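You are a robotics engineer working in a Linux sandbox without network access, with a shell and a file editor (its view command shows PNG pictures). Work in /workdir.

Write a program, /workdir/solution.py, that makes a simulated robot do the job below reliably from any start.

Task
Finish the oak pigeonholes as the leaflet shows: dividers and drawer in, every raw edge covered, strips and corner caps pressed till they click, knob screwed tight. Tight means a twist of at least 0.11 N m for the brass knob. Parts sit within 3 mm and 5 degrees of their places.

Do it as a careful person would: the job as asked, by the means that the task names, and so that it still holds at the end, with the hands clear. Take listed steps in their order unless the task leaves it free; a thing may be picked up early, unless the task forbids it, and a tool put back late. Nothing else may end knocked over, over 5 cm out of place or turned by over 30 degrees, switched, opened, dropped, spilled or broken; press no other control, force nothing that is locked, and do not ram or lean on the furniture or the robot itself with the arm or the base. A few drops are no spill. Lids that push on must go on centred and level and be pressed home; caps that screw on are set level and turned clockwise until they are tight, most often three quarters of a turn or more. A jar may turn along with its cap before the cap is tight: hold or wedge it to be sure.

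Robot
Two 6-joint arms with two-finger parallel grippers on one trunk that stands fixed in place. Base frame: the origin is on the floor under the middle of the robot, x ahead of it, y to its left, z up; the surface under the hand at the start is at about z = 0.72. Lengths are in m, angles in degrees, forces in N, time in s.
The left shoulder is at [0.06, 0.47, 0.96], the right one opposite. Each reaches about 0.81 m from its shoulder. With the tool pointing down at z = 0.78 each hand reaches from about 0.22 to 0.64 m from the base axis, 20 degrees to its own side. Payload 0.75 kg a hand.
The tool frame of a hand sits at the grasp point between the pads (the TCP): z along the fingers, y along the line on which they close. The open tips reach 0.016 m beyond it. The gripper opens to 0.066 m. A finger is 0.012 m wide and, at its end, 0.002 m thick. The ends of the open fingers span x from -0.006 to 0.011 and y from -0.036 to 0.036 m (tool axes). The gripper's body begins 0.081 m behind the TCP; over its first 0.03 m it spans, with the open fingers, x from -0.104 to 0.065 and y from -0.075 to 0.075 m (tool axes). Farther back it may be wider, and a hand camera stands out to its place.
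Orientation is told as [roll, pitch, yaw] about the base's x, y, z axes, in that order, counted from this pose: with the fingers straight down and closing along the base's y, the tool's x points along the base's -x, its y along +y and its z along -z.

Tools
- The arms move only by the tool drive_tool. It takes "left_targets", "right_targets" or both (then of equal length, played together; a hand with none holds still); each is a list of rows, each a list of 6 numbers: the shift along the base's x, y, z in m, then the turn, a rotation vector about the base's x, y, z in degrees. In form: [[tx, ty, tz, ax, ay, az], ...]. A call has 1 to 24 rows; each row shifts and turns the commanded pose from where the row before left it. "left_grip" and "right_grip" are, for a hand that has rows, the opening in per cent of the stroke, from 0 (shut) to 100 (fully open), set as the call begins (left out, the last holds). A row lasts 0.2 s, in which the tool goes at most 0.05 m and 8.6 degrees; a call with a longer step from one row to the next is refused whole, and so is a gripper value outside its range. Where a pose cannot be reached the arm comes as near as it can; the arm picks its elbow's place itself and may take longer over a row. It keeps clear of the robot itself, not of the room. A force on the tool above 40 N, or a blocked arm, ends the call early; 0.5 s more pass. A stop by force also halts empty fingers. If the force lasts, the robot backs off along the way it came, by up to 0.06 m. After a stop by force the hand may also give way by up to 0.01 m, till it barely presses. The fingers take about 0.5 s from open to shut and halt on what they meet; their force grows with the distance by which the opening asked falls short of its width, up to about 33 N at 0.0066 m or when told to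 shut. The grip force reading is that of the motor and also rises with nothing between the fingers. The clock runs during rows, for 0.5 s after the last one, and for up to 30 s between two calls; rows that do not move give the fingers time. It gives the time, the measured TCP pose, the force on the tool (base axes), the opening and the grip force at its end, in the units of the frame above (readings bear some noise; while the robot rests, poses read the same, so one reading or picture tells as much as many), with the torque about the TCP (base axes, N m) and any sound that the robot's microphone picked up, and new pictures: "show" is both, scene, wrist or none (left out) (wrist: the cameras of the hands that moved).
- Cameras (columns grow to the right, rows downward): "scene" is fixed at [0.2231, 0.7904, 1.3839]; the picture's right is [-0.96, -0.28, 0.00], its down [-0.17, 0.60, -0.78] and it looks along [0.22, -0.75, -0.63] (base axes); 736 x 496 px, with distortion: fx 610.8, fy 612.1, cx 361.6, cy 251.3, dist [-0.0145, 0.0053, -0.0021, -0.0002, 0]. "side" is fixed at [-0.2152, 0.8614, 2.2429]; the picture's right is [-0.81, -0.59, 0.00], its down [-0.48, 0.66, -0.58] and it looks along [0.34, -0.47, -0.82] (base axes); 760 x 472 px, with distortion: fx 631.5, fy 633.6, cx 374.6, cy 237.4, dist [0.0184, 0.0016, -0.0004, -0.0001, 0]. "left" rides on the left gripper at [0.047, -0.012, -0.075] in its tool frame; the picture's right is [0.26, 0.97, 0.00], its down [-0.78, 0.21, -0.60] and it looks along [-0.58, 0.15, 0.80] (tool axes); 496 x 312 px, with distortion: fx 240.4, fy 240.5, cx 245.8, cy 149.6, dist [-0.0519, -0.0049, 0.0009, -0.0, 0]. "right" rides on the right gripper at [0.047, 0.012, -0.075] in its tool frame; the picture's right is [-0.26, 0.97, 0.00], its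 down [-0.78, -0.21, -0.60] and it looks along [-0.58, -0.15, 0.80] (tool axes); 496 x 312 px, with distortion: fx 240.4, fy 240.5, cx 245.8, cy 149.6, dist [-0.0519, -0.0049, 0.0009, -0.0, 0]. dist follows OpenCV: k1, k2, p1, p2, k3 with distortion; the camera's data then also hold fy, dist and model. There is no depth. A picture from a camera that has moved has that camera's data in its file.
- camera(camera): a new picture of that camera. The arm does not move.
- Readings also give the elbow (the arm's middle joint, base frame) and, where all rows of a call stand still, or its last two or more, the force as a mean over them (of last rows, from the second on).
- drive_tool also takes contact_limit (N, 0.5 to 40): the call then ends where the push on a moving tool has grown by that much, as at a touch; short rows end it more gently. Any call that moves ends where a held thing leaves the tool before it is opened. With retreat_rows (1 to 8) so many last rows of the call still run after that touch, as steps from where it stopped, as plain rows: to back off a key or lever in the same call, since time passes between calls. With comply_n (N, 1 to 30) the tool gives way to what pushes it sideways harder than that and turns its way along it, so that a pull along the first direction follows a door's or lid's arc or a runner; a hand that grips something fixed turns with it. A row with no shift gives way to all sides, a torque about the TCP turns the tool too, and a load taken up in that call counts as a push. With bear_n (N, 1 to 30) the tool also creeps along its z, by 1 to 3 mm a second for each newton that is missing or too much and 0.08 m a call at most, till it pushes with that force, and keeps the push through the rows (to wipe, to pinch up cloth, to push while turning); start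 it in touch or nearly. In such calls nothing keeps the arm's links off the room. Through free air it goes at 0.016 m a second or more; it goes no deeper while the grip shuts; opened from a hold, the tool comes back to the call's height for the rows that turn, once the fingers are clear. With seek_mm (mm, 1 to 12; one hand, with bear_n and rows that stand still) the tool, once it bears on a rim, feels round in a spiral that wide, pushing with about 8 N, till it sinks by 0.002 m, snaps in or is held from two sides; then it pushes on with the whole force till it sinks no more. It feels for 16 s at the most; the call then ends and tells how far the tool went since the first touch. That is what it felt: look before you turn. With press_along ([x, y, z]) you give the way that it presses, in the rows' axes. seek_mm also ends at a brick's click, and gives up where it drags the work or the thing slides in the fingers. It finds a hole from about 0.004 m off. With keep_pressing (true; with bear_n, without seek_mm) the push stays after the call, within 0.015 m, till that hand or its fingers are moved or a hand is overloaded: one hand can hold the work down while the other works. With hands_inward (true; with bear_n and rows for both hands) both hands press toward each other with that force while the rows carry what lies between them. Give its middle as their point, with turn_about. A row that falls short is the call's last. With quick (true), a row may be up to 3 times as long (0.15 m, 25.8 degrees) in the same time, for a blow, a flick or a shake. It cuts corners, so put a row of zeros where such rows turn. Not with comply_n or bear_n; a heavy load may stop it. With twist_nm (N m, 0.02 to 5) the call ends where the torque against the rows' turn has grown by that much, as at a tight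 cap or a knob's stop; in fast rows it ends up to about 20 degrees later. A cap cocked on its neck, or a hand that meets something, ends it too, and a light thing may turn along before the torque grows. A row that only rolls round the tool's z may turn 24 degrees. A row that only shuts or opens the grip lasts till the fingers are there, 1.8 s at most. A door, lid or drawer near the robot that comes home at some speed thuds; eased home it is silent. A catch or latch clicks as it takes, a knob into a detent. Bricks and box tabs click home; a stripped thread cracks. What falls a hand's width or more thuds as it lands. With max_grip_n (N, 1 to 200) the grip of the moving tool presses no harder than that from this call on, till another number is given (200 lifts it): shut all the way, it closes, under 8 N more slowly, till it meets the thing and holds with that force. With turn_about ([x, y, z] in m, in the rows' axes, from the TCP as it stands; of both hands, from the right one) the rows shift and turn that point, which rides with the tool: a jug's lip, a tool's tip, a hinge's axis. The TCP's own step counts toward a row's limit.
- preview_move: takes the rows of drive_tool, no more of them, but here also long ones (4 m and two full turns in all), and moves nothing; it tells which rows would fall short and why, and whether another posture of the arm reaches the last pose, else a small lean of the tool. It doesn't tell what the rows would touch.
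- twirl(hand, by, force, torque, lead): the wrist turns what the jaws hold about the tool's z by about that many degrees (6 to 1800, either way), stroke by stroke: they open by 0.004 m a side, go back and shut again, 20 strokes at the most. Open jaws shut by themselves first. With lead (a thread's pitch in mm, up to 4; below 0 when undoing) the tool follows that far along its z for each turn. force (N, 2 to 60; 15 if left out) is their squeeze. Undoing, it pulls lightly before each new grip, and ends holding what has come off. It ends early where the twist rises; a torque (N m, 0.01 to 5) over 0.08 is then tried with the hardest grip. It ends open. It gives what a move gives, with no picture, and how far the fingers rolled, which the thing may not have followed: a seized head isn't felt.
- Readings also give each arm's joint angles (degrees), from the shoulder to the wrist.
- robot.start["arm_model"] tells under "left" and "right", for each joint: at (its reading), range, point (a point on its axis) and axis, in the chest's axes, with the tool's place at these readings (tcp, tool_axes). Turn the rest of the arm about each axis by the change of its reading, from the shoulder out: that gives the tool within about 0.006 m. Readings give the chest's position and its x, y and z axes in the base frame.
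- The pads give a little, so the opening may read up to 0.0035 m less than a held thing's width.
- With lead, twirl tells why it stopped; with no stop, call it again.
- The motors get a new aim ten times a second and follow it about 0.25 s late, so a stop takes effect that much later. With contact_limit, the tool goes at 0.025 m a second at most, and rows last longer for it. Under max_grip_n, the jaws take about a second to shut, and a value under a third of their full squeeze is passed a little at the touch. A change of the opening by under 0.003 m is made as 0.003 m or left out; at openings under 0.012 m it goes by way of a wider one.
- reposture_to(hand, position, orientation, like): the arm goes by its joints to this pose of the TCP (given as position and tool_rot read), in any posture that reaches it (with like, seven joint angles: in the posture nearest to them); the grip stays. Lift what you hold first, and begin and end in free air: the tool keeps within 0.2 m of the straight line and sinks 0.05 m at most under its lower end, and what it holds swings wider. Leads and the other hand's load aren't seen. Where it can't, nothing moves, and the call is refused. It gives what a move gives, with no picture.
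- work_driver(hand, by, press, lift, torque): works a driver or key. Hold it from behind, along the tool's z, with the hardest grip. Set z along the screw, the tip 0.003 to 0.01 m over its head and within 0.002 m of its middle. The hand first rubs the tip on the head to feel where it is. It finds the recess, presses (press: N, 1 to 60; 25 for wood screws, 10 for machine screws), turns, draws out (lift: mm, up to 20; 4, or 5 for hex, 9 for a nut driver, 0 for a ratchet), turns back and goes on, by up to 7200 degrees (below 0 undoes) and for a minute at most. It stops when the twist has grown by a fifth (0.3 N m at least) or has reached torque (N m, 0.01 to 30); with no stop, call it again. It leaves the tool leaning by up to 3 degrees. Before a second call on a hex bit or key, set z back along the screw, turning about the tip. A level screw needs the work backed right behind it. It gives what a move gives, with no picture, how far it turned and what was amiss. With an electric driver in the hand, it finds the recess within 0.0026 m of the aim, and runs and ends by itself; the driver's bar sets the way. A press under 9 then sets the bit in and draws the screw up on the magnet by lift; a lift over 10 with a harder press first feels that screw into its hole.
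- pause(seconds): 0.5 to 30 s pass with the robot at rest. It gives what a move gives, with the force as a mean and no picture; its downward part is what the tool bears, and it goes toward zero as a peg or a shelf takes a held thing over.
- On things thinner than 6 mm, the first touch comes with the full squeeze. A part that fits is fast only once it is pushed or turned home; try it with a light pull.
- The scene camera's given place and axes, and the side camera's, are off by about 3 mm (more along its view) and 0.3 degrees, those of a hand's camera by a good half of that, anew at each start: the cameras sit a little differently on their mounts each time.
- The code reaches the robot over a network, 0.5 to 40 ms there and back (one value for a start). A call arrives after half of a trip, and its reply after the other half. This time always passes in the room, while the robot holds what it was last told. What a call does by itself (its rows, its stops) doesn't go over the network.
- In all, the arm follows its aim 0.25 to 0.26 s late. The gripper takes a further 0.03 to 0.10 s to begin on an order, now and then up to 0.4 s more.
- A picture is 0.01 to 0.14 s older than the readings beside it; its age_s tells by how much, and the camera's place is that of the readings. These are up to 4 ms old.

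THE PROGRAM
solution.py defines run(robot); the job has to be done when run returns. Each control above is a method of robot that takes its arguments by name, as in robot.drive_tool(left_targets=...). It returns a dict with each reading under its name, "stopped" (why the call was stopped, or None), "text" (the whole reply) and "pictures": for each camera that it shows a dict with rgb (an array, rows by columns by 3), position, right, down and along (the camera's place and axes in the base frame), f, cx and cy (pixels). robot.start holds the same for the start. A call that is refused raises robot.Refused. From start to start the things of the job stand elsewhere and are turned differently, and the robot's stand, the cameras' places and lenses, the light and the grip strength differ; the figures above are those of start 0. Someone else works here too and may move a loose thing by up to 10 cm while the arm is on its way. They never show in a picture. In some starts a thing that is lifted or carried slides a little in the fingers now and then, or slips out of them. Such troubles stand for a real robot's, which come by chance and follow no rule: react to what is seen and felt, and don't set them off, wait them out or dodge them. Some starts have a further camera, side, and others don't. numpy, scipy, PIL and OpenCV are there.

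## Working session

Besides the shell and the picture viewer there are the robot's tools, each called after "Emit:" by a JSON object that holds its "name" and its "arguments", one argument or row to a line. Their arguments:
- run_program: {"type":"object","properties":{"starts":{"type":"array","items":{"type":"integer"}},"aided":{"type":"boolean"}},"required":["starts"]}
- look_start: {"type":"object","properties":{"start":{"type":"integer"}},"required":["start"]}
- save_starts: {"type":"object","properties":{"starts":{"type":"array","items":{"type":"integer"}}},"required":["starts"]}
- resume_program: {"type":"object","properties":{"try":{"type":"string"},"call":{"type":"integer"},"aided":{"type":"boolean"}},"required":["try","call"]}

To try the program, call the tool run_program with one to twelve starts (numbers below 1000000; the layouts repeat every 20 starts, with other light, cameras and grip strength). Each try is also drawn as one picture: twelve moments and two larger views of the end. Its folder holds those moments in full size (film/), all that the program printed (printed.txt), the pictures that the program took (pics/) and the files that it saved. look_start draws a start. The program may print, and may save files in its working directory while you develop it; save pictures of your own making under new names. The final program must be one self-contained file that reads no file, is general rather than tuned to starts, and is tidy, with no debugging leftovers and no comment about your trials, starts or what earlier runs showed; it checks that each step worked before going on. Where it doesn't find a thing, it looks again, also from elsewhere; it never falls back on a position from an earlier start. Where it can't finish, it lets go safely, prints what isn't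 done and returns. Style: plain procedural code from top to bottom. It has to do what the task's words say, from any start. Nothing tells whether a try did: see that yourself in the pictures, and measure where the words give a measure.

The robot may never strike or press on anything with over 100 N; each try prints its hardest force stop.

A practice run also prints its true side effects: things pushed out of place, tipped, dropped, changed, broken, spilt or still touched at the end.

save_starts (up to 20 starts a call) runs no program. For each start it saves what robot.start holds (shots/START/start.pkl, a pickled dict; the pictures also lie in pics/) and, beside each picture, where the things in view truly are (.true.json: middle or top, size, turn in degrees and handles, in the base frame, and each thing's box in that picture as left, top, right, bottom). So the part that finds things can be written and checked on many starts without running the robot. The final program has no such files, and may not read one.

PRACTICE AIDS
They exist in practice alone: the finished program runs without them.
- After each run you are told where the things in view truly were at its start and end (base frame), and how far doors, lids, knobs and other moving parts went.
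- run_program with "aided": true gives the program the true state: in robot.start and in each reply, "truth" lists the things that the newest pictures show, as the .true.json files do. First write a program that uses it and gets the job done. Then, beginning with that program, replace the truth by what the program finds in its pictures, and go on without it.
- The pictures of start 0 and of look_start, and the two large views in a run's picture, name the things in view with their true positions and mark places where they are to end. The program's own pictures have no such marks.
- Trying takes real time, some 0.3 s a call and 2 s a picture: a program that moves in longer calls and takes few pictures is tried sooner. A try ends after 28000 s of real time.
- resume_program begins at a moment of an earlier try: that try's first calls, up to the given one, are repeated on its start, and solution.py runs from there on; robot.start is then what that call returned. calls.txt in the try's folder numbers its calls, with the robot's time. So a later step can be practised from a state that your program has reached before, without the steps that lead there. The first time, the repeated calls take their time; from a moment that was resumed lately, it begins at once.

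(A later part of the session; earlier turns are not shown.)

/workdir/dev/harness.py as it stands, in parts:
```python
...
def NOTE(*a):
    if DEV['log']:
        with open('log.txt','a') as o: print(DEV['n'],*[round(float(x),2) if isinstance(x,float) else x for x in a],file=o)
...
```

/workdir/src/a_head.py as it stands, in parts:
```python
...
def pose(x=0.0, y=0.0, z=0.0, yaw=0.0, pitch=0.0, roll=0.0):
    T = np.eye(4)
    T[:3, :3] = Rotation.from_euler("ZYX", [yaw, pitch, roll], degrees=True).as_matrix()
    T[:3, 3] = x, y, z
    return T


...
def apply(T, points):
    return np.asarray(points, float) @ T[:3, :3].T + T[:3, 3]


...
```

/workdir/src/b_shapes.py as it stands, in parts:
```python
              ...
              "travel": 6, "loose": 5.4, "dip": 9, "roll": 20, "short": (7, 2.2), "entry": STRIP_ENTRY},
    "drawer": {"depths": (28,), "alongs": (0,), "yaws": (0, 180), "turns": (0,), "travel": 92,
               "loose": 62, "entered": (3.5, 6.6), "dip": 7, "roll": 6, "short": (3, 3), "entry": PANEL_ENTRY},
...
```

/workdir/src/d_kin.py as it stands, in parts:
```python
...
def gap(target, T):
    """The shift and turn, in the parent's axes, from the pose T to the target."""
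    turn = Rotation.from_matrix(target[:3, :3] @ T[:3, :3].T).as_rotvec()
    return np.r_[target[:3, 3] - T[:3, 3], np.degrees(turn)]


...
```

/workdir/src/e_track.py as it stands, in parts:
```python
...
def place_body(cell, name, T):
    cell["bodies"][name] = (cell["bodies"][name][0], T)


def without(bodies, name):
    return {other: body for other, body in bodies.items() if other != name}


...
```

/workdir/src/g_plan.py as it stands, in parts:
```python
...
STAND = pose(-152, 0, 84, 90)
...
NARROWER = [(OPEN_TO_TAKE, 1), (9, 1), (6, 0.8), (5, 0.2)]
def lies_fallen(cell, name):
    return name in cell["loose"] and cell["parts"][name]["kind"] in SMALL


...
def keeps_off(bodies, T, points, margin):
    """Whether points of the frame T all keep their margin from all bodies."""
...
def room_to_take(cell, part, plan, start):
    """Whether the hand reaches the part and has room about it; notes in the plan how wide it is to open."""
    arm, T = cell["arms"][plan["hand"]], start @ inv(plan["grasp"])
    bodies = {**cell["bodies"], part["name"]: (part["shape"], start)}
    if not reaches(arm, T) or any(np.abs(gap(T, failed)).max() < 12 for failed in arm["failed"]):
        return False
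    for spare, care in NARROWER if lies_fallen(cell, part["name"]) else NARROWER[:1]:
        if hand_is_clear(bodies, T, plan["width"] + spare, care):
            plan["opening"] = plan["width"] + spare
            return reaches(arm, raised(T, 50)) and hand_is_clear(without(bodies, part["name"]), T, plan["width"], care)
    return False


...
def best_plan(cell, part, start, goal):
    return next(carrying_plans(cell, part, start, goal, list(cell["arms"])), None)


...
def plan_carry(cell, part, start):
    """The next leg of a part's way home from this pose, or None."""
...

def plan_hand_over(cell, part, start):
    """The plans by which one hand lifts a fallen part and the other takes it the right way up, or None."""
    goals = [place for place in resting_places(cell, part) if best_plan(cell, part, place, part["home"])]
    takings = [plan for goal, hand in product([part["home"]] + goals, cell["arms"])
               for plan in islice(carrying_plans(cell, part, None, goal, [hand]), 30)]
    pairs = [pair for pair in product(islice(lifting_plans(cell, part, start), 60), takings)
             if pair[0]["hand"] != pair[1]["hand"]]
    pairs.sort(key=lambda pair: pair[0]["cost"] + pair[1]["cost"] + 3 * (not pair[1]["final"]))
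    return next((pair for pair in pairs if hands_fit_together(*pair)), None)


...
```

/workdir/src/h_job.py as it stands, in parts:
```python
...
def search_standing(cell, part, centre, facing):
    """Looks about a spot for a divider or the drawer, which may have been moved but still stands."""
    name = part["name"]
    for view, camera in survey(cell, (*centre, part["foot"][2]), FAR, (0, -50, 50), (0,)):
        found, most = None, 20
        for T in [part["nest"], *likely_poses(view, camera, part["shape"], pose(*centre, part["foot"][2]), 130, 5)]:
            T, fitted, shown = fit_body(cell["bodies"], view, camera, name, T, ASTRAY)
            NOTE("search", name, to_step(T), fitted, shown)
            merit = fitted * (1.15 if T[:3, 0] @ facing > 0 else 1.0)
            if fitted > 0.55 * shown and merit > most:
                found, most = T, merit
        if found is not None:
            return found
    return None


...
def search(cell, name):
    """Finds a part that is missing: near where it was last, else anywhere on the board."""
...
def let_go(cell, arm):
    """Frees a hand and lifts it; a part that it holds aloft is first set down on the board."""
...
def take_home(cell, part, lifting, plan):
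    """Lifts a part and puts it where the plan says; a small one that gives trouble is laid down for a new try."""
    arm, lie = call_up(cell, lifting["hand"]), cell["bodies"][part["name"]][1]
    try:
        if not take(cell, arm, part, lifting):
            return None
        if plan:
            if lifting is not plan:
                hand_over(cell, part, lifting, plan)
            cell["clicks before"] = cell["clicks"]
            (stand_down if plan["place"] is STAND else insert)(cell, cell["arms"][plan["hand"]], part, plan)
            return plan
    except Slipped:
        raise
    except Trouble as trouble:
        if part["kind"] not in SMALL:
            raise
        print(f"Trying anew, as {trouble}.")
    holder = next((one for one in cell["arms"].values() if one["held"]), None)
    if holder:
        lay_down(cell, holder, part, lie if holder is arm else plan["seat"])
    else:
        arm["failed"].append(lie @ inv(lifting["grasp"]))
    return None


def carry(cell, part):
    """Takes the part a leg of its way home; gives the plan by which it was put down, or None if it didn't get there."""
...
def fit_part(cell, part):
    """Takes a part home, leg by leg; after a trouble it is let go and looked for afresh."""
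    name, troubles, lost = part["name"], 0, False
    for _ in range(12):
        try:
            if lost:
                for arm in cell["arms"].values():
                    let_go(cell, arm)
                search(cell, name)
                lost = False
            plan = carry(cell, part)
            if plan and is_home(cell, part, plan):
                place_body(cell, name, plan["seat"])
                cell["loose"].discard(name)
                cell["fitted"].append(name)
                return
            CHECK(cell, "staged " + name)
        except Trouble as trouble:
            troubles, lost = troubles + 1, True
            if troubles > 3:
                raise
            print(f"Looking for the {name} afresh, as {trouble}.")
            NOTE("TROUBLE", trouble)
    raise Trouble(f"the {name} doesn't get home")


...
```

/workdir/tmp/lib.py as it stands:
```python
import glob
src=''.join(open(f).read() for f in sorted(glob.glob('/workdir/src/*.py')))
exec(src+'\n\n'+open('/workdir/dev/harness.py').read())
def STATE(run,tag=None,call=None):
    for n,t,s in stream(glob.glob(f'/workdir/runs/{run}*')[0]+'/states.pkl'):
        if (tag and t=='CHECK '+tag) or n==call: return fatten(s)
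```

```bash
cd /workdir; python3 - <<'E'
import glob
files={f:open(f).read() for f in glob.glob('src/*.py')}
def rep(a,b):
    hit=[f for f,s in files.items() if a in s]
    assert len(hit)==1 and files[hit[0]].count(a)==1,(a,hit)
    files[hit[0]]=files[hit[0]].replace(a,b)
rep('"drawer": {"depths": (28,),','"drawer": {"depths": (28, 20, 13),')
rep('''    for spare, care in NARROWER if lies_fallen(cell, part["name"]) else NARROWER[:1]:
''','''    last_resort = part["name"] in cell["loose"] and plan["depth"] < 15
    for spare, care in NARROWER if last_resort else NARROWER[:1]:
''')
rep('merit = fitted * (1.15 if T[:3, 0] @ facing > 0 else 1.0)','merit = fitted * (2 if T[:3, 0] @ facing > 0 else 1)')
rep('''def plan_hand_over(cell, part, start):''','''def plan_put_back(cell):
    """A plan to return the drawer to its own spot on the board if it has been moved among the other parts, or None."""
    drawer, T = cell["parts"]["drawer"], cell["bodies"]["drawer"][1]
    strayed = "drawer" in cell["loose"] and np.linalg.norm(gap(drawer["nest"], T)[:2]) > 12
    return best_plan(cell, drawer, T, drawer["nest"]) if strayed else None


def plan_hand_over(cell, part, start):''')
rep('''            (stand_down if plan["place"] is STAND else insert)(cell, cell["arms"][plan["hand"]], part, plan)
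''','''            on_board = plan["place"] is STAND or plan["place"] is part["nest"]
            (stand_down if on_board else insert)(cell, cell["arms"][plan["hand"]], part, plan)
''')
rep('''    name, troubles, lost = part["name"], 0, False
    for _ in range(12):
        try:
            if lost:
                for arm in cell["arms"].values():
                    let_go(cell, arm)
                search(cell, name)
                lost = False
            plan = carry(cell, part)
''','''    name, troubles, lost = part["name"], 0, False
    for _ in range(14):
        try:
            if lost:
                for arm in cell["arms"].values():
                    let_go(cell, arm)
                search(cell, at_hand)
                lost = False
            clearing = part["kind"] != "drawer" and plan_put_back(cell)
            at_hand = "drawer" if clearing else name
            if clearing:
                NOTE("PLAN BACK", clearing["hand"], clearing["cost"], clearing["depth"], clearing["opening"], clearing["grasp"][2, :3])
                take_home(cell, cell["parts"]["drawer"], clearing, clearing)
                continue
            plan = carry(cell, part)
''')
rep('    name, troubles, lost = part["name"], 0, False\n','    name, at_hand, troubles, lost = part["name"], part["name"], 0, False\n')
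rep('print(f"Looking for the {name} afresh, as {trouble}.")','print(f"Looking for the {at_hand} afresh, as {trouble}.")')
for f,s in files.items(): open(f,'w').write(s)
E
cat > tmp/d2.py <<'E'
exec(open('/workdir/tmp/lib.py').read())
import sys,time
cell=STATE('043_start102','left upright'); P=cell['parts']; names=list(P); D=P['drawer']
late=sys.argv[1]=='late'
xs=range(-62,100,24); ys=[184,186,188,190,192,195,200,205,225,240,255]+([290,320] if late else [])
for y in ys:
    row=''
    for x in xs:
        for n in names: place_body(cell,n,P[n]['home' if late and n not in('knob',) else 'nest'])
        cell['fitted']=[]
        T=pose(x,y,92); place_body(cell,'drawer',T)
        if not keeps_off(without(cell['bodies'],'drawer'),pose(z=1.1),apply(T,np.mgrid[-38:39:4,-27:28:6,-92:0:15].reshape(3,-1).T),1.0): row+='      -      '; continue
        p=plan_carry(cell,D,T) if late else plan_put_back(cell)
        row+=f"{p['hand'][0]} d{p['depth']} o{p['opening']:.0f} {np.degrees(np.arccos(-p['grasp'][2,2])):2.0f} " if p else '     none    '
    print(y,row,flush=True)
print('   ',''.join(f'{x:<13d}' for x in xs))
E
(OMP_NUM_THREADS=1 timeout 560 python3 tmp/d2.py early > tmp/a.txt &  OMP_NUM_THREADS=1 timeout 560 python3 tmp/d2.py late > tmp/b.txt; wait); cat tmp/a.txt tmp/b.txt
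```

```text
184       -           none         none         none         none          -            -      
186       -           none         none         none         none          -            -      
188       -      l d13 o59  0 l d13 o59  0 l d13 o59  0 l d13 o59  0       -            -      
190       -      l d13 o60  0 l d13 o60  0 l d13 o60  0 l d13 o60  0       -            -      
192 l d13 o68  0 l d13 o68  0 l d13 o68  0 l d13 o68  0 l d13 o68  0 l d13 o68  0 l d13 o68  5 
195 l d13 o68  0 l d13 o68  0 l d13 o68  0 l d13 o68  0 l d13 o68  0 l d13 o68  0 l d13 o68  0 
200 l d20 o68  0 l d20 o68  0 l d20 o68  0 l d20 o68  0 l d20 o68  0 l d20 o68  5 l d13 o68  0 
205 l d28 o68  0 l d28 o68  0 l d28 o68  0 l d28 o68  0 l d28 o68  0 l d20 o68  5 l d13 o68  0 
225 l d28 o68  0 l d28 o68  0      none    l d28 o68  0       -            -            -      
240 l d28 o68  0 l d28 o68  0 l d28 o68  0 l d28 o68  0       -            -            -      
255 l d28 o68  0 l d13 o68  0 l d13 o68  0 l d13 o68  0       -            -            -      
    -62          -38          -14          10           34           58           82           
184       -           none         none         none         none          -            -      
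186       -           none         none         none         none          -            -      
188       -           none         none         none         none          -            -      
190       -      l d13 o59 10 l d13 o59 10 l d13 o59 10 l d13 o59 10       -            -      
192 l d13 o59 15 l d13 o59 15 l d13 o59 15 l d13 o59 15 l d13 o59 15 l d13 o59 15 l d13 o59 15 
195 l d13 o60 15 l d13 o60 15 l d13 o60 15 l d13 o60 15 l d13 o60 15 l d13 o60 15 l d13 o60 15 
200 l d13 o68 15 l d13 o68 15 l d13 o68 15 l d13 o68 15 l d13 o68 15 l d13 o68 15 l d13 o68 15 
205 l d28 o68 10 l d28 o68 10 l d28 o68 10 l d28 o68 10 l d28 o68 10 l d28 o68 10 l d28 o68 10 
225 l d28 o68 15 l d28 o68 15 l d28 o68 15 l d28 o68 15 l d28 o68 15 l d28 o68 15 l d28 o68 15 
240 l d28 o68 15 l d28 o68 15 l d28 o68 15 l d28 o68 15 l d28 o68 15 l d28 o68 15 l d28 o68 15 
255 l d28 o68 15 l d28 o68 15 l d28 o68 15 l d28 o68 15 l d28 o68 15 l d28 o68 15 l d28 o68 15 
290 l d28 o68 15 l d28 o68 15 l d28 o68 15 l d28 o68 15 l d28 o68 15 l d28 o68 15 l d28 o68 15 
320 l d28 o68 15 l d28 o68 15 l d28 o68 15 l d28 o68 15 l d28 o68 15 l d28 o68 15 l d28 o68 15 
    -62          -38          -14          10           34           58           82           
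```

```bash
cd /workdir; ls; ls src tmp dev old; wc -l src/*.py; cat tmp/j1.py; cat dev/mk.py; cat dev/final.py
```

```text
dev
old
pics
runs
shots
solution.py
src
start0
tmp
dev:
__pycache__
ba.py
base.py
common.py
final.py
harness.py
kitp.py
lg.sh
lib0.py
mk.py
mont.py
rd.py
undef.py
view.py

old:
dev
final_v1.py
src
src_ctx10
src_ctx11
src_ctx12
src_ctx13
src_ctx14
src_ctx4
src_ctx5
src_ctx6
src_ctx7
src_ctx8
src_ctx9

src:
a_head.py
b_paint.py
b_shapes.py
c_vision.py
c_wsearch.py
c_xfallen.py
d_kin.py
e_track.py
f_move.py
g_plan.py
h_job.py

tmp:
a.py
a.txt
b.py
b.txt
ba.pkl
bench.py
c.py
c1.py
c2.py
c3.py
cache_035_start50_151.pkl
cache_035_start50_190.pkl
cache_035_start50_38.pkl
cache_035_start50_78.pkl
cache_035_start51_107.pkl
cache_035_start51_181.pkl
cache_035_start51_262.pkl
cache_035_start51_38.pkl
cache_035_start51_68.pkl
cache_035_start52_153.pkl
cache_035_start52_188.pkl
cache_035_start52_227.pkl
cache_035_start52_38.pkl
cache_035_start52_77.pkl
cache_035_start53_113.pkl
cache_035_start53_150.pkl
cache_035_start53_38.pkl
cache_035_start53_78.pkl
cache_036_start50_64.pkl
cache_036_start50_90.pkl
cache_037_start53_64.pkl
cache_038_start54_135.pkl
cache_038_start54_166.pkl
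cache_038_start54_41.pkl
cache_038_start54_71.pkl
cache_038_start55_110.pkl
cache_038_start55_153.pkl
cache_038_start55_41.pkl
cache_038_start55_76.pkl
cache_038_start56_138.pkl
cache_038_start56_41.pkl
cache_038_start56_61.pkl
cache_038_start57_116.pkl
cache_038_start57_42.pkl
cache_038_start58_42.pkl
cache_038_start58_98.pkl
cache_038_start59_108.pkl
cache_038_start59_177.pkl
cache_038_start59_202.pkl
cache_038_start59_232.pkl
cache_038_start59_38.pkl
cache_038_start60_112.pkl
cache_038_start60_182.pkl
cache_038_start60_208.pkl
cache_038_start60_40.pkl
cache_038_start61_104.pkl
cache_038_start61_41.pkl
cache_038_start62_147.pkl
cache_038_start62_42.pkl
cache_038_start62_72.pkl
cache_038_start63_127.pkl
cache_038_start63_38.pkl
cache_038_start64_42.pkl
cache_038_start65_127.pkl
cache_038_start65_156.pkl
cache_038_start65_183.pkl
cache_038_start65_211.pkl
cache_038_start65_249.pkl
cache_038_start65_43.pkl
cache_038_start65_71.pkl
cache_038_start65_99.pkl
cache_041_start78_510.pkl
cache_041_start79_387.pkl
cache_041_start79_416.pkl
cache_041_start79_752.pkl
cache_041_start80_634.pkl
cache_041_start83_519.pkl
cache_041_start83_650.pkl
cache_041_start83_881.pkl
cache_041_start86_347.pkl
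cams.pkl
d.py
d1.py
d2.py
e.py
e1.py
e2.py
e3.py
e4.py
e5.py
e6.py
e7.py
e8.py
empty.py
f.py
f1.py
f2.py
final.py
final_before.py
fit_035_start50_151.pkl
fit_035_start50_190.pkl
fit_035_start50_38.pkl
fit_035_start50_78.pkl
fit_035_start51_107.pkl
fit_035_start51_181.pkl
fit_035_start51_262.pkl
fit_035_start51_38.pkl
fit_035_start51_68.pkl
fit_035_start52_153.pkl
fit_035_start52_188.pkl
fit_035_start52_227.pkl
fit_035_start52_38.pkl
fit_035_start52_77.pkl
fit_035_start53_113.pkl
fit_035_start53_150.pkl
fit_035_start53_38.pkl
fit_035_start53_78.pkl
fit_036_start50_64.pkl
fit_036_start50_90.pkl
fit_037_start53_64.pkl
fit_038_start54_135.pkl
fit_038_start54_166.pkl
fit_038_start54_41.pkl
fit_038_start54_71.pkl
fit_038_start55_110.pkl
fit_038_start55_153.pkl
fit_038_start55_41.pkl
fit_038_start55_76.pkl
fit_038_start56_138.pkl
fit_038_start56_41.pkl
fit_038_start56_61.pkl
fit_038_start57_116.pkl
fit_038_start57_42.pkl
fit_038_start58_42.pkl
fit_038_start58_98.pkl
fit_038_start59_108.pkl
fit_038_start59_177.pkl
fit_038_start59_202.pkl
fit_038_start59_232.pkl
fit_038_start59_38.pkl
fit_038_start60_112.pkl
fit_038_start60_182.pkl
fit_038_start60_208.pkl
fit_038_start60_40.pkl
fit_038_start61_104.pkl
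fit_038_start61_41.pkl
fit_038_start62_147.pkl
fit_038_start62_42.pkl
fit_038_start62_72.pkl
fit_038_start63_127.pkl
fit_038_start63_38.pkl
fit_038_start64_42.pkl
fit_038_start65_127.pkl
fit_038_start65_156.pkl
fit_038_start65_183.pkl
fit_038_start65_211.pkl
fit_038_start65_249.pkl
fit_038_start65_43.pkl
fit_038_start65_71.pkl
fit_038_start65_99.pkl
fit_041_start78_510.pkl
fit_041_start79_387.pkl
fit_041_start79_416.pkl
fit_041_start79_752.pkl
fit_041_start80_634.pkl
fit_041_start83_519.pkl
fit_041_start83_650.pkl
fit_041_start83_881.pkl
fit_041_start86_347.pkl
fr.pkl
g.py
g1.py
g2.py
g3.py
g4.py
g5.py
g6.py
h.py
h1.py
h2.py
h3.py
ho1.py
i.py
j1.py
j2.py
j3.py
k1.py
k2.py
k3.py
k4.py
k5.py
k6.py
k7.py
l1.png
l2.png
lib.py
m.png
m0.png
m1.png
m1.py
m12.png
m16.png
m2.png
m2.py
m3.png
m3.py
m4.png
m8.png
o1.py
o2.py
o3.py
o4.py
o5.py
o6.py
p.py
pv.py
pv2.py
pv3.py
q.py
r.png
r1.py
r2.py
r3.py
reach.py
s1.py
s2.py
show.py
t1.py
v.py
z.png
    69 src/a_head.py
    65 src/b_paint.py
   151 src/b_shapes.py
   238 src/c_vision.py
    67 src/c_wsearch.py
   169 src/c_xfallen.py
    76 src/d_kin.py
   169 src/e_track.py
   117 src/f_move.py
   303 src/g_plan.py
   830 src/h_job.py
  2254 total
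job=run
def run(robot):
    job(Proxy(robot))
import sys,glob
src=''.join(open(f).read() for f in sorted(glob.glob('/workdir/src/*.py')))
src=src.replace('COUNT(length)','int(length / 1.5) + 1')
open('/workdir/solution.py','w').write(src+'\n\n'+open('/workdir/dev/harness.py').read()+'\n\n'+open(sys.argv[1]).read())
import glob,re,ast,sys
src=''.join(open(f).read() for f in sorted(glob.glob('/workdir/src/*.py')))
src=''.join(l for l in src.splitlines(True) if not re.match(r'\s*(NOTE|SNAP|CHECK)\(',l))
ast.parse(src)
assert not re.search(r'\b(NOTE|SNAP|CHECK|DEV)\b',src)
out=sys.argv[1] if len(sys.argv)>1 else '/workdir/solution.py'
open(out,'w').write(src)
print(out,len(src.splitlines()),'lines; longest',max(map(len,src.splitlines())))
```

```bash
cd /workdir; cat src/a_head.py src/h_job.py
```

```text
"""Assembles the oak pigeonholes with two arms, guided by the hand cameras.

Lengths are in mm and poses are 4 x 4 matrices.  The kit frame lies on the
packing board under the middle of the carcass: x toward the carcass's TOP,
z up.  Each picture is matched against a drawing of the kit, which tells where
the camera and the part in the fingers really are.
"""
from functools import lru_cache
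from itertools import islice, product

import cv2
import numpy as np
from scipy import ndimage, optimize
from scipy.spatial import cKDTree
from scipy.spatial.transform import Rotation


class Trouble(Exception):
    """A step did not work."""


class Slipped(Trouble):
    """The part has left the fingers."""


# ---------------------------------------------------------------- poses

def pose(x=0.0, y=0.0, z=0.0, yaw=0.0, pitch=0.0, roll=0.0):
    T = np.eye(4)
    T[:3, :3] = Rotation.from_euler("ZYX", [yaw, pitch, roll], degrees=True).as_matrix()
    T[:3, 3] = x, y, z
    return T


def inv(T):
    out = np.eye(4)
    out[:3, :3] = T[:3, :3].T
    out[:3, 3] = -T[:3, :3].T @ T[:3, 3]
    return out


def apply(T, points):
    return np.asarray(points, float) @ T[:3, :3].T + T[:3, 3]


def from_step(v):
    """The pose of a shift (mm) and a rotation vector (degrees)."""
    T = np.eye(4)
    T[:3, :3] = Rotation.from_rotvec(np.radians(v[3:6])).as_matrix()
    T[:3, 3] = v[:3]
    return T


def to_step(T):
    return np.r_[T[:3, 3], np.degrees(Rotation.from_matrix(T[:3, :3]).as_rotvec())]


def step_map(T):
    """Turns a small step in the frame T into the same step in T's parent frame."""
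    R = T[:3, :3]
    A = np.zeros((6, 6))
    A[:3, :3] = A[3:, 3:] = R
    A[:3, 3:] = np.radians(np.cross(T[:3, 3], R.T).T)
    return A


def spread(*sigmas):
    return np.diag(np.square(np.array(sigmas, float)))



# ---------------------------------------------------------------- getting about and looking

TRAVEL_HEIGHT = 135.0
PARKED = {"left": tool_at((-90, 330, 210), 0), "right": tool_at((-90, -330, 210), 0)}
CARCASS_PLAY = spread(0.6, 0.6, 0.1, 0.02, 0.02, 0.15)
IN_NEST = spread(0.4, 0.4, 0.15, 0.2, 0.2, 0.6)
ASTRAY = spread(3, 3, 0.3, 0.2, 0.2, 3)


def travel_pose(cell, arm, T):
    """The pose above T at which the hand and its load pass over everything, drawn in if that is far out."""
    lowest = apply(T, TIP)[2]
    if arm["held"]:
        part = cell["parts"][arm["held"]]
        lowest = min(lowest, apply(T @ arm["grasp"], (0, 0, -part["foot"][2]))[2],
                     apply(T @ arm["grasp"], part["shape"]["points"])[:, 2].min() + 10)
    T = raised(T, max(TRAVEL_HEIGHT - lowest, 0))
    way = to_shoulder(arm, T)
    return pose(*way[:2] * max(1 - 578 / np.linalg.norm(way), 0)) @ T


def ways_to(cell, arm, target):
    """Lists of poses up, across and down to the target: straight, then by detours, then joint by joint."""
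    up, over = travel_pose(cell, arm, tool_pose(arm)), travel_pose(cell, arm, target)
    yield [up, over, target]
    for higher, (gone, turned) in product((0, 70), ((0.8, 0), (0.2, 1))):
        yield [up, raised(shifted(up, gap(over, up) * np.repeat((gone, turned), 3)), higher), over, target]
    swing = np.linspace(joints_for(arm, up, arm["joints"])[0], posture_for(arm, over)[0], 9)[1:-1]
    yield [up, *(travel_pose(cell, arm, tool_pose({**arm, "joints": joints})) for joints in swing), over, target]


def way_to(cell, arm, target):
    """A way to the target on which the wrist neither straightens nor runs out of turn, or None."""
    for way in ways_to(cell, arm, target):
        try:
            joint_path(arm, way, 35, 7)
        except Trouble:
            continue
        return way
    return None


def travel(cell, arm, target, **options):
    """Takes the hand over everything to the target."""
    for _ in range(3):
        way = way_to(cell, arm, target)
        if way is None:
            break
        move(cell, arm, *way, **options)
        if np.linalg.norm(gap(target, tool_pose(arm))[:3]) < 12:
            return
    raise Trouble(f"the {arm['hand']} hand doesn't get to {np.round(target[:3, 3])}")


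def is_parked(arm):
    return np.linalg.norm(gap(PARKED[arm["hand"]], tool_pose(arm))[:3]) < 30


def call_up(cell, hand):
    """Gives one arm, with the other parked out of its way."""
    for other, arm in cell["arms"].items():
        if other != hand and not is_parked(arm):
            travel(cell, arm, PARKED[other])
    cell["arms"][hand]["cov"][BASE, BASE] += CARCASS_PLAY
    return cell["arms"][hand]


def look(cell, arm, at_carcass=False):
    """Takes a picture and corrects the hand and its load by it; gives the view, or None if nothing fitted."""
    view, held = picture_from(cell, arm), {one["held"] for one in cell["arms"].values()}
    known = [name for name in cell["bodies"] if name not in cell["loose"] | held]
    good = at_carcass and locate_hand(cell, arm, view, ["carcass"] + cell["fitted"])
    good = good or locate_hand(cell, arm, view, known)
    if arm["held"]:
        locate_held(cell, arm, view)
    SNAP(cell)
    return view if good else None


def see_part(cell, arm, view, name, prior):
    """Corrects a part's pose from a hand's view: True if it is there, False if not, None if it is out of sight."""
    camera = tool_pose(arm) @ arm["mount"]
    T, fitted, shown = fit_body(cell["bodies"], view, camera, name, cell["bodies"][name][1], prior)
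    NOTE("see", name, gap(T, cell["bodies"][name][1]), fitted, shown)
    if shown < 12:
        return None
    if fitted > 0.45 * shown:
        place_body(cell, name, T)
    return fitted > (0.45 if name in cell["loose"] else 0.25) * shown


# ---------------------------------------------------------------- searching for a part

NEAR, FAR = np.array([-31.0, 0.0, 66.0]), np.array([-95.0, 0.0, 200.0])
BOARD_SPOTS = [(0, -280), (0, 280), (0, -60), (0, 60), (0, -480), (0, 480)]
OUT_OF_SIGHT = pose(z=-500)


def survey(cell, point, sight, spins, tilts):
    """Views of a point from several sides, each with the point at the given place in the tool's frame."""
    arm = call_up(cell, "left" if point[1] > 0 else "right")
    heading = np.degrees(np.arctan2(*-to_shoulder(arm, tool_at(point, 0))[1::-1]))
    for spin in spins:
        for back, tilt, lean in product((1, 1.6), tilts, (0, 15, 30, -15, 45)):
            spot = pose(*point, heading, -lean) @ pose(yaw=spin, pitch=-tilt) @ DOWN @ pose(*-back * sight)
            if (reaches(arm, spot)
                    and all(hand_is_clear(cell["bodies"], raised(spot, z), 66, berth=9) for z in (0, 25, 50))
                    and way_to(cell, arm, spot)):
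                travel(cell, arm, spot, grip=66)
                view = look(cell, arm)
                if view:
                    yield view, tool_pose(arm) @ arm["mount"]
                break


def search_standing(cell, part, centre, facing):
    """Looks about a spot for a divider or the drawer, which may have been moved but still stands."""
    name = part["name"]
    for view, camera in survey(cell, (*centre, part["foot"][2]), FAR, (0, -50, 50), (0,)):
        found, most = None, 20
        for T in [part["nest"], *likely_poses(view, camera, part["shape"], pose(*centre, part["foot"][2]), 130, 5)]:
            T, fitted, shown = fit_body(cell["bodies"], view, camera, name, T, ASTRAY)
            NOTE("search", name, to_step(T), fitted, shown)
            merit = fitted * (2 if T[:3, 0] @ facing > 0 else 1)
            if fitted > 0.55 * shown and merit > most:
                found, most = T, merit
        if found is not None:
            return found
    return None


def places_for(cell, part):
    """The slots or holes that a small part fits into."""
    return [other[key] for other in cell["parts"].values() if other["size"] == part["size"] for key in ("nest", "home")]


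def search_fallen(cell, part, centre):
    """Looks about a spot for a strip, a cap or the knob, first from afar and then from close by."""
    def clues(*how):
        return [add_clues(view, camera, cell["bodies"], part) for view, camera in survey(cell, *how)]

    for _ in range(2):
        wide = clues((*centre, 40), FAR, (0, -70, 70), (0,))
        if len(wide) < 2:
            return None
        rough, odds = rough_pose(wide, part, centre, 220)
        NOTE("rough", part["name"], to_step(rough), odds, len(wide))
        if odds < 0.5:
            return None
        close = clues(rough[:3, 3], NEAR, (0, -70, -140, 70, 140), (22, 0))
        if part["size"][0] > 100:
            ends = apply(rough, [(side * (part["size"][0] / 2 - 12), 0, 0) for side in (-1, 1)])
            close += clues(ends[ends[:, 0].argmin()], NEAR, (110, 0, -110), (22, 0))
        rough = rough_pose(wide + close, part, rough[:2, 3], 30 + part["size"][0] / 2)[0]
        T = fallen_pose(wide + close, cell["bodies"], part, rough, places_for(cell, part))
        odds = evidence(close, part, T)
        NOTE("fallen", part["name"], T[:3, 3], Rotation.from_matrix(T[:3, :3]).as_euler("ZYX", degrees=True), odds, len(close))
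        if odds is not None and odds > 0.15:
            return T
    return None


def search(cell, name):
    """Finds a part that is missing: near where it was last, else anywhere on the board."""
    part, last = cell["parts"][name], cell["bodies"][name][1]
    cell["loose"].add(name)
    place_body(cell, name, OUT_OF_SIGHT)
    for centre in [last[:2, 3]] + sorted(BOARD_SPOTS, key=lambda spot: np.linalg.norm(spot - last[:2, 3])):
        small = part["kind"] in SMALL
        T = search_fallen(cell, part, centre) if small else search_standing(cell, part, centre, last[:3, 0])
        if T is not None:
            break
    else:
        place_body(cell, name, last)
        raise Trouble(f"the {name} is nowhere to be seen")
    # A strip that has dropped into a slot sits exactly there.
    for place, turn in product(places_for(cell, part) if part["kind"] == "strip" else (), part["turns"]):
        if np.all(np.abs(to_step(inv(place @ pose(yaw=turn)) @ T)) < (2.5, 2.5, 2, 20, 1.5, 1.5)):
            T = place @ pose(yaw=turn)
            cell["loose"].discard(name)
    place_body(cell, name, T)
    CHECK(cell, "found " + name)


def shows(cell, arm, view, part, least):
    """Whether a hand's view has at least so much evidence of a small part at its pose, or can't see that spot."""
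    clues = add_clues(view, tool_pose(arm) @ arm["mount"], without(cell["bodies"], part["name"]), part)
    odds = evidence([clues], part, cell["bodies"][part["name"]][1])
    NOTE("shows", part["name"], odds)
    return odds is None or odds > least


def is_in_place(cell, arm, part):
    """Looks whether a small part that the hand has just left is still there; searches for it if not."""
    name, T = part["name"], cell["bodies"][part["name"]][1]
    view = look(cell, arm, True)
    if not view or shows(cell, arm, view, part, 0.3):
        return True
    search(cell, name)
    off = to_step(inv(T) @ cell["bodies"][name][1])
    return np.linalg.norm(off[:3]) < 3 and cell["bodies"][name][1][2, 2] > 0.96


# ---------------------------------------------------------------- taking a part

GRASP_PLAY = {None: (0.5, 0.3, 0.4, 1.2, 1.0, 0.8), "strip": (0.5, 0.3, 0.4, 1.2, 0.25, 0.8),
              "drawer": (0.5, 0.7, 0.4, 3.0, 1.0, 0.8)}
PAD_GIVE = 1.2


def still_there(cell, arm, name):
    """Looks whether the part, and the loose things about it, are where they were thought to be."""
    view = look(cell, arm)
    if not view:
        return True
    for other in [name] + sorted(cell["loose"] - cell["checked"] - {name}):
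        if lies_fallen(cell, other):
            gone = not shows(cell, arm, view, cell["parts"][other], 0.0)
        else:
            gone = see_part(cell, arm, view, other, ASTRAY if other in cell["loose"] else IN_NEST) is False
        if gone:
            search(cell, other)
            cell["checked"].add(other)
            return False
    return True


def grips(arm, plan, tolerance):
    """Whether the shut fingers are as far apart as the part is wide."""
    return abs(arm["width"] + PAD_GIVE - plan["width"]) < tolerance


def hold(cell, arm, part, plan, doubt):
    """Notes how the part sits in the shut fingers, which centre it and turn it square to their faces."""
    name = part["name"]
    off = to_step(pose(*-TIP) @ inv(tool_pose(arm)) @ cell["bodies"][name][1] @ inv(plan["grasp"]) @ pose(*TIP))
    arm["grasp"] = arm["grasped"] = pose(*TIP) @ from_step(off * (1, 0, 1, 0, 1, 0)) @ pose(*-TIP) @ plan["grasp"]
    arm["held"], arm["play"] = name, doubt ** 2 * spread(*GRASP_PLAY.get(part["kind"], GRASP_PLAY[None]))
    cell["loose"].discard(name)
    cell["checked"].clear()


def take(cell, arm, part, plan):
    """Picks the part up; tells whether that worked."""
    name, fallen = part["name"], lies_fallen(cell, part["name"])

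    def above(height):
        T = cell["bodies"][name][1] @ inv(plan["grasp"])
        return pose(*height * np.cross(T[:3, 1], np.cross((0, 0, 1), T[:3, 1]))) @ T

    high = above(plan["depth"] + 35)
    travel(cell, arm, raised(high, max(115 - apply(high, TIP)[2], 0)), grip=plan["opening"])
    for height, stride in ((plan["depth"] + 14, 15), (0, 7)):
        if not still_there(cell, arm, name):
            return False
        move(cell, arm, above(height), stride=stride)
    look(cell, arm)
    if np.linalg.norm(gap(above(0), tool_pose(arm))[:3]) > 1.0:
        move(cell, arm, above(0))
    for deeper in (0.3, 0.8, 1.3, 0.3):
        height = gap(tool_pose(arm), above(0))[2]
        if height > 0.5:
            move(cell, arm, above(-deeper))
        elif height < -2 and part["kind"] in SMALL:
            # Fingertips that reach below a strip's head would also pinch the panel under it.
            move(cell, arm, above(8), above(0), stride=7)
    if np.linalg.norm(gap(above(0), tool_pose(arm))[:3]) > 6:
        raise Trouble(f"the {arm['hand']} hand doesn't get to the {name}")
    set_grip(cell, arm, 0)
    NOTE("grip", name, arm["width"], "of", plan["width"], gap(tool_pose(arm), above(0)))
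    square = grips(arm, plan, 1.0 if fallen else 1.4)
    askew = (fallen and arm["width"] > 2
             and hand_is_clear(without(cell["bodies"], name), tool_pose(arm), arm["width"], 0.2))
    if not (square or askew):
        set_grip(cell, arm, plan["opening"])
        move(cell, arm, above(plan["depth"] + 20), stride=10)
        if part["kind"] in SMALL:
            search(cell, name)
        return False
    hold(cell, arm, part, plan, 2.5 if fallen else 1)
    move(cell, arm, raised(tool_pose(arm), 20), stride=5)
    if not square:
        raise Trouble(f"the {name} sits askew in the fingers")
    return True


def push(cell, part, plan):
    """Pushes a fallen part along with the shut fingertips, and finds it again."""
    arm, start, end = call_up(cell, plan["hand"]), plan["tool"], pose(*plan["shift"]) @ plan["tool"]
    travel(cell, arm, raised(start, 50), grip=0)
    if not still_there(cell, arm, part["name"]):
        return
    move(cell, arm, raised(start, 20), stride=10)
< truncated lines 365-581 >
...-0.3), "cap": (0,), "drawer": (0.15, -0.15)}[part["kind"]]:
        spot = pressing_pose(arm, apply(seat, (along * part["size"][0], 0, 0)))
        travel(cell, arm, raised(spot, 22), grip=0)
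        look(cell, arm, True)
        move(cell, arm, raised(spot, 3), stride=6)
        for force in (10, 15, 21, 27) if clicks else (3, 7, 12):
            bear(cell, arm, (spot, (0, 0, -force)), point=TIP_EDGE)
            NOTE("press", force, gap(tool_pose(arm), spot), cell["reply"][arm["hand"] + "_force"])
            height = gap(tool_pose(arm), spot)[2]
            home, beside = (has_clicked(cell), height > 5.5) if clicks else (height < 1.8, False)
            if home or beside:
                break
        bear(cell, arm, (raised(spot, 2), (0, 0, 0)), (raised(spot, 18), (0, 0, 0)), point=TIP_EDGE, stride=6)
        if home or beside:
            return home
    return False


def leave(cell, arm, part, plan):
    """Opens the fingers and lifts the hand off the part."""
    widths = part["size"][1] + np.array([26, 18, OPEN_TO_LEAVE])
    others = without(cell["bodies"], part["name"])
    set_grip(cell, arm, next((width for width in widths if hand_is_clear(others, tool_pose(arm), width)), widths[-1]))
    arm["held"] = None
    place_body(cell, part["name"], raised(plan["seat"], (part["travel"] - part["loose"]) * (part["kind"] in SMALL)))
    move(cell, arm, raised(tool_pose(arm), plan["depth"] + 14), stride=10)


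def stand_down(cell, arm, part, plan):
    """Stands the held part on the board."""
    travel(cell, arm, raised(plan["seat"], 100) @ inv(arm["grasp"]))
    for height, stride in ((25, 15), (5, 6)):
        look(cell, arm)
        move(cell, arm, raised(plan["seat"], height) @ inv(arm["grasp"]), stride=stride)
    bear(cell, arm, (raised(plan["seat"], -1) @ inv(arm["grasp"]), (0, 0, -1)))
    leave(cell, arm, part, plan)
    cell["loose"].add(part["name"])


def seat_held(cell, arm, part, plan):
    """Takes the part that has entered its hole as far down as it is to go; tells whether it may be let go."""
    if part["loose"] > 20:
        if not lower(cell, arm, part, plan, part["loose"], 20) and depth_in(cell, part, plan) < part["loose"] - 5:
            raise Trouble(f"the {part['name']} sticks")
        for push in (2, 0) if part["kind"] == "divider" else (0,):
            guide(cell, arm, part, plan, (0, 0, -part["loose"]), (0, 0, -push))
    elif part["kind"] in CLICKING and plan["final"]:
        return press_held(cell, arm, part, plan) or part["kind"] == "strip"
    elif part["kind"] == "cap":
        guide(cell, arm, part, plan, (0, 0, -4.5), (0, 0, 0))
    return True


def insert(cell, arm, part, plan):
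    """Puts the held part into the plan's seat and leaves it there."""
    arm["cov"][BASE, BASE] += CARCASS_PLAY
    travel(cell, arm, travel_pose(cell, arm, entry_tool(arm, part, plan, 0, 0, 20, 1, 1)))
    look(cell, arm, True)
    for shift in SHIFTS:
        if enter(cell, arm, part, plan, shift) and seat_held(cell, arm, part, plan):
            return leave(cell, arm, part, plan)
        guide(cell, arm, part, plan, (0, 0, 15), (0, 0, 0), stride=4)
    raise Trouble(f"the {part['name']} doesn't go in")


def lay_down(cell, arm, part, lie):
    """Lays the held part on clear ground and looks afresh how it lies."""
    look(cell, call_up(cell, arm["hand"]))
    place = plan_lay_down(cell, arm, part, lie)
    NOTE("LAY DOWN", part["name"], to_step(place))
    stand_down(cell, arm, part, {"seat": place, "depth": 14})
    search(cell, part["name"])


def let_go(cell, arm):
    """Frees a hand and lifts it; a part that it holds aloft is first set down on the board."""
    part = cell["parts"].get(arm["held"])
    if part and apply(cell["bodies"][part["name"]][1], part["shape"]["points"])[:, 2].min() > RIM + 2:
        seats = (pose(*STAND[:2, 3], part["foot"][2], yaw) for yaw in (90, -90))
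        seat = min(seats, key=lambda T: strain(arm, T @ inv(arm["grasp"])))
        stand_down(cell, call_up(cell, arm["hand"]), part, {"seat": seat, "depth": part["depths"][0]})
    arm["held"] = None
    if arm["width"] > 1 and cell["reply"][arm["hand"] + "_grasp_force"] > 3:
        set_grip(cell, arm, arm["width"] + OPEN_TO_LEAVE)
    if not is_parked(arm):
        move(cell, arm, travel_pose(cell, arm, raised(tool_pose(arm), 45)), stride=15)


def take_home(cell, part, lifting, plan):
    """Lifts a part and puts it where the plan says; a small one that gives trouble is laid down for a new try."""
    arm, lie = call_up(cell, lifting["hand"]), cell["bodies"][part["name"]][1]
    try:
        if not take(cell, arm, part, lifting):
            return None
        if plan:
            if lifting is not plan:
                hand_over(cell, part, lifting, plan)
            cell["clicks before"] = cell["clicks"]
            on_board = plan["place"] is STAND or plan["place"] is part["nest"]
            (stand_down if on_board else insert)(cell, cell["arms"][plan["hand"]], part, plan)
            return plan
    except Slipped:
        raise
    except Trouble as trouble:
        if part["kind"] not in SMALL:
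            raise
        print(f"Trying anew, as {trouble}.")
    holder = next((one for one in cell["arms"].values() if one["held"]), None)
    if holder:
        lay_down(cell, holder, part, lie if holder is arm else plan["seat"])
    else:
        arm["failed"].append(lie @ inv(lifting["grasp"]))
    return None


def carry(cell, part):
    """Takes the part a leg of its way home; gives the plan by which it was put down, or None if it didn't get there."""
    name = part["name"]
    lifting, plan = plan_legs(cell, part, cell["bodies"][name][1])
    pushing = lies_fallen(cell, name) and not is_handy(lifting, plan) and plan_push(cell, part)
    if pushing:
        NOTE("PLAN PUSH", name, pushing["hand"], pushing["shift"], to_step(pushing["tool"]))
        return push(cell, part, pushing)
    if not lifting:
        raise Trouble(f"no hand can take the {name} to its place")
    NOTE("PLAN", name, lifting["hand"], lifting["cost"], apply(inv(lifting["grasp"]), TIP), lifting["grasp"][2, :3], plan and (plan["hand"], plan["final"]))
    return take_home(cell, part, lifting, plan)


def is_home(cell, part, plan):
    """Makes sure of a part that has just been put down; one that has clicked into a like part's place stays there."""
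    if part["kind"] in CLICKING and has_clicked(cell):
        twin = next(other for other in cell["parts"].values() if other["home"] is plan["place"])
        twin["home"], part["home"] = part["home"], twin["home"]
        return True
    if not plan["final"] or part["kind"] == "divider":
        return plan["final"]
    if part["kind"] == "knob":
        return is_in_place(cell, cell["arms"][plan["hand"]], part)
    if not press_home(cell, plan["hand"], part, plan["seat"]):
        raise Trouble(f"the {part['name']} doesn't go down when pressed")
    return True


def fit_part(cell, part):
    """Takes a part home, leg by leg; after a trouble it is let go and looked for afresh."""
    name, at_hand, troubles, lost = part["name"], part["name"], 0, False
    for _ in range(14):
        try:
            if lost:
                for arm in cell["arms"].values():
                    let_go(cell, arm)
                search(cell, at_hand)
                lost = False
            clearing = part["kind"] != "drawer" and plan_put_back(cell)
            at_hand = "drawer" if clearing else name
            if clearing:
                NOTE("PLAN BACK", clearing["hand"], clearing["cost"], clearing["depth"], clearing["opening"], clearing["grasp"][2, :3])
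                take_home(cell, cell["parts"]["drawer"], clearing, clearing)
                continue
            plan = carry(cell, part)
            if plan and is_home(cell, part, plan):
                place_body(cell, name, plan["seat"])
                cell["loose"].discard(name)
                cell["fitted"].append(name)
                return
            CHECK(cell, "staged " + name)
        except Trouble as trouble:
            troubles, lost = troubles + 1, True
            if troubles > 3:
                raise
            print(f"Looking for the {at_hand} afresh, as {trouble}.")
            NOTE("TROUBLE", trouble)
    raise Trouble(f"the {name} doesn't get home")


def nearest_hand(cell, T):
    return min(cell["arms"], key=lambda hand: np.linalg.norm(to_shoulder(cell["arms"][hand], T @ DOWN)))


def press_popped(cell):
    """Presses the strips and caps once more if a catch was heard to let go again."""
    clicking = [cell["parts"][name] for name in cell["fitted"] if cell["parts"][name]["kind"] in CLICKING]
    for part in reversed(clicking):
        if cell["clicks"] < len(clicking):
            cell["clicks before"] = cell["clicks"]
            press_home(cell, nearest_hand(cell, part["home"]), part, part["home"])
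    if cell["clicks"] < len(clicking):
        print("A strip or cap may have come out of its catch.")


# ---------------------------------------------------------------- the knob

STROKE, KNOB_OPENING = 176.0, 38.0
FREE_TURN = 5.75 * 360
TIGHT_READING = 0.25


def roll(cell, arm, angle, pace, sink=0.0, **options):
    """Turns the last joint alone, with the aim lowered by some mm meanwhile; gives the angle turned and the reply."""
    start, before = arm["aim"], arm["joints"][5]
    aims = [raised(start, -sink) @ pose(yaw=yaw) for yaw in np.linspace(0, angle, int(np.ceil(abs(angle) / pace)) + 1)]
    reply = send(cell, arm, aims + [start @ pose(yaw=angle)], **options)
    return abs(arm["joints"][5] - before), reply


def nip_up(cell, arm):
    """Turns the gripped knob degree by degree; gives the twist once it reads as that of a tight knob, else None."""
    twists = []
    for _ in range(30):
        twists.append(roll(cell, arm, 1.0, 1.0)[1][arm["hand"] + "_ft_torque"][2])
        NOTE("nip", arm["joints"][5], twists[-1])
        if twists[-1] > TIGHT_READING or np.sum(np.array(twists) > 0.8 * TIGHT_READING) > 7:
            return max(twists)
    return None


def tighten_knob(cell):
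    """Turns the knob clockwise stroke by stroke, slowly near the end of its thread, until tight; gives the twist."""
    home = cell["parts"]["knob"]["home"]

    def tool(yaw, height):
        return pose(*home[:2, 3], RIM + STRIP_HEAD + height, yaw) @ DOWN @ pose(z=-TIP[2])

    arm = call_up(cell, nearest_hand(cell, home))
    ahead = np.degrees(np.arctan2(*-to_shoulder(arm, tool(0, 0))[1::-1]))
    travel(cell, arm, tool(ahead, 45), grip=KNOB_OPENING + 8)
    look(cell, arm, True)
    move(cell, arm, tool(ahead + STROKE / 2, 45))
    total, final_twist = 0.0, None
    for _ in range(26):
        start = tool(ahead + STROKE / 2, max(12 - total / 600, 8.5))
        look(cell, arm, True)
        for _ in range(3):
            if np.any(np.abs(gap(start, tool_pose(arm))[:3]) > (1.3, 1.3, 3)):
                move(cell, arm, start, stride=8)
        set_grip(cell, arm, 0)
        NOTE("knob gripped", total, arm["width"], gap(tool_pose(arm), start), cell["reply"][arm["hand"] + "_ft_torque"])
        if arm["width"] < 20:
            raise Trouble("the knob is not on the drawer")
        before, free = arm["joints"][5], FREE_TURN - total
        angle, pace, twist = (min(free, STROKE), 8, 0.15) if free > 20 else (STROKE - 30, 2, 0.08)
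        turned, reply = roll(cell, arm, angle, pace, 3.0, twist_nm=twist)
        NOTE("knob turned", turned, arm["width"], gap(tool_pose(arm), start), cell["reply"][arm["hand"] + "_ft_torque"], reply["stopped"])
        total += turned
        final_twist = nip_up(cell, arm) if reply["stopped"] else None
        set_grip(cell, arm, KNOB_OPENING)
        if final_twist:
            break
        roll(cell, arm, -abs(arm["joints"][5] - before), 8)
    move(cell, arm, raised(tool_pose(arm), 40), stride=10)
    move(cell, arm, tool(ahead, 45))
    view = look(cell, arm, True)
    if view:
        see_part(cell, arm, view, "knob", spread(0.6, 0.6, 3, 0.5, 0.5, 0.5))
    if not final_twist or cell["bodies"]["knob"][1][2, 3] > home[2, 3] + 4.5:
        raise Trouble("the knob doesn't screw down tight")
    return final_twist


# ---------------------------------------------------------------- the job

def find_start(cell):
    """Finds the kit with the fixed cameras, then each hand with its own."""
    pictures = {name: picture for name, picture in cell["reply"]["pictures"].items() if name not in cell["arms"]}
    for swing in (0, -30, 25, None):
        kits = (find_kit(cell["bodies"], picture) for picture in pictures.values())
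        kit = next((kit for kit in kits if kit is not None), None)
        if kit is not None:
            break
        if swing is None:
            raise Trouble("the kit is nowhere to be seen")
        for arm in cell["arms"].values():
            move(cell, arm, forward(arm["geometry"], np.array([swing, 0, 85, 0, 85, swing]))[0])
        pictures = {name: cell["robot"].camera(camera=name)["pictures"][name] for name in pictures}
    for arm in cell["arms"].values():
        arm["base"] = inv(kit)
        move(cell, arm, PARKED[arm["hand"]])
    for (hand, arm), side in zip(cell["arms"].items(), (1, -1)):
        seen = 0
        for x, y, yaw in ((-120, 200, -30), (-90, 330, 0), (-130, 260, -15), (-60, 280, -50), (-90, 330, 0)):
            move(cell, arm, tool_at((x, side * y, 200), side * yaw))
            seen += look(cell, arm) is not None
            if seen == 2:
                break
        else:
            raise Trouble(f"the {hand} hand's camera doesn't find the kit")


def run(robot):
    parts = kit_parts()
    cell = {"robot": robot, "reply": robot.start, "arms": {hand: new_arm(robot.start, hand) for hand in PARKED},
            "parts": parts, "bodies": kit_bodies(parts), "fitted": [], "loose": {"drawer"}, "checked": set(),
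            "clicks": 0, "clicks before": 0}
    for hand, arm in cell["arms"].items():
        calibrate_mount(arm, robot.start["pictures"][hand])
    try:
        find_start(cell)
    except (Trouble, robot.Refused) as trouble:
        print(f"Nothing is done: {trouble}.")
        return
    try:
        for part in parts.values():
            if part["kind"] == "drawer":
                press_popped(cell)
            fit_part(cell, part)
            CHECK(cell, part["name"])
        twist = tighten_knob(cell)
        print(f"All parts are in: {cell['clicks']} strips and caps have clicked, and the knob took {twist:.2f} N m.")
    except (Trouble, robot.Refused) as trouble:
        missing = [name for name in parts if name not in cell["fitted"]]
        print(f"Stopped: {trouble}. Not done: {', '.join(missing + ['tightening the knob'])}.")
        CHECK(cell, "failed")
    for hand, arm in cell["arms"].items():
        try:
            let_go(cell, arm)
            travel(cell, arm, PARKED[hand])
        except (Trouble, robot.Refused) as trouble:
            print(f"The {hand} hand isn't clear: {trouble}.")
```

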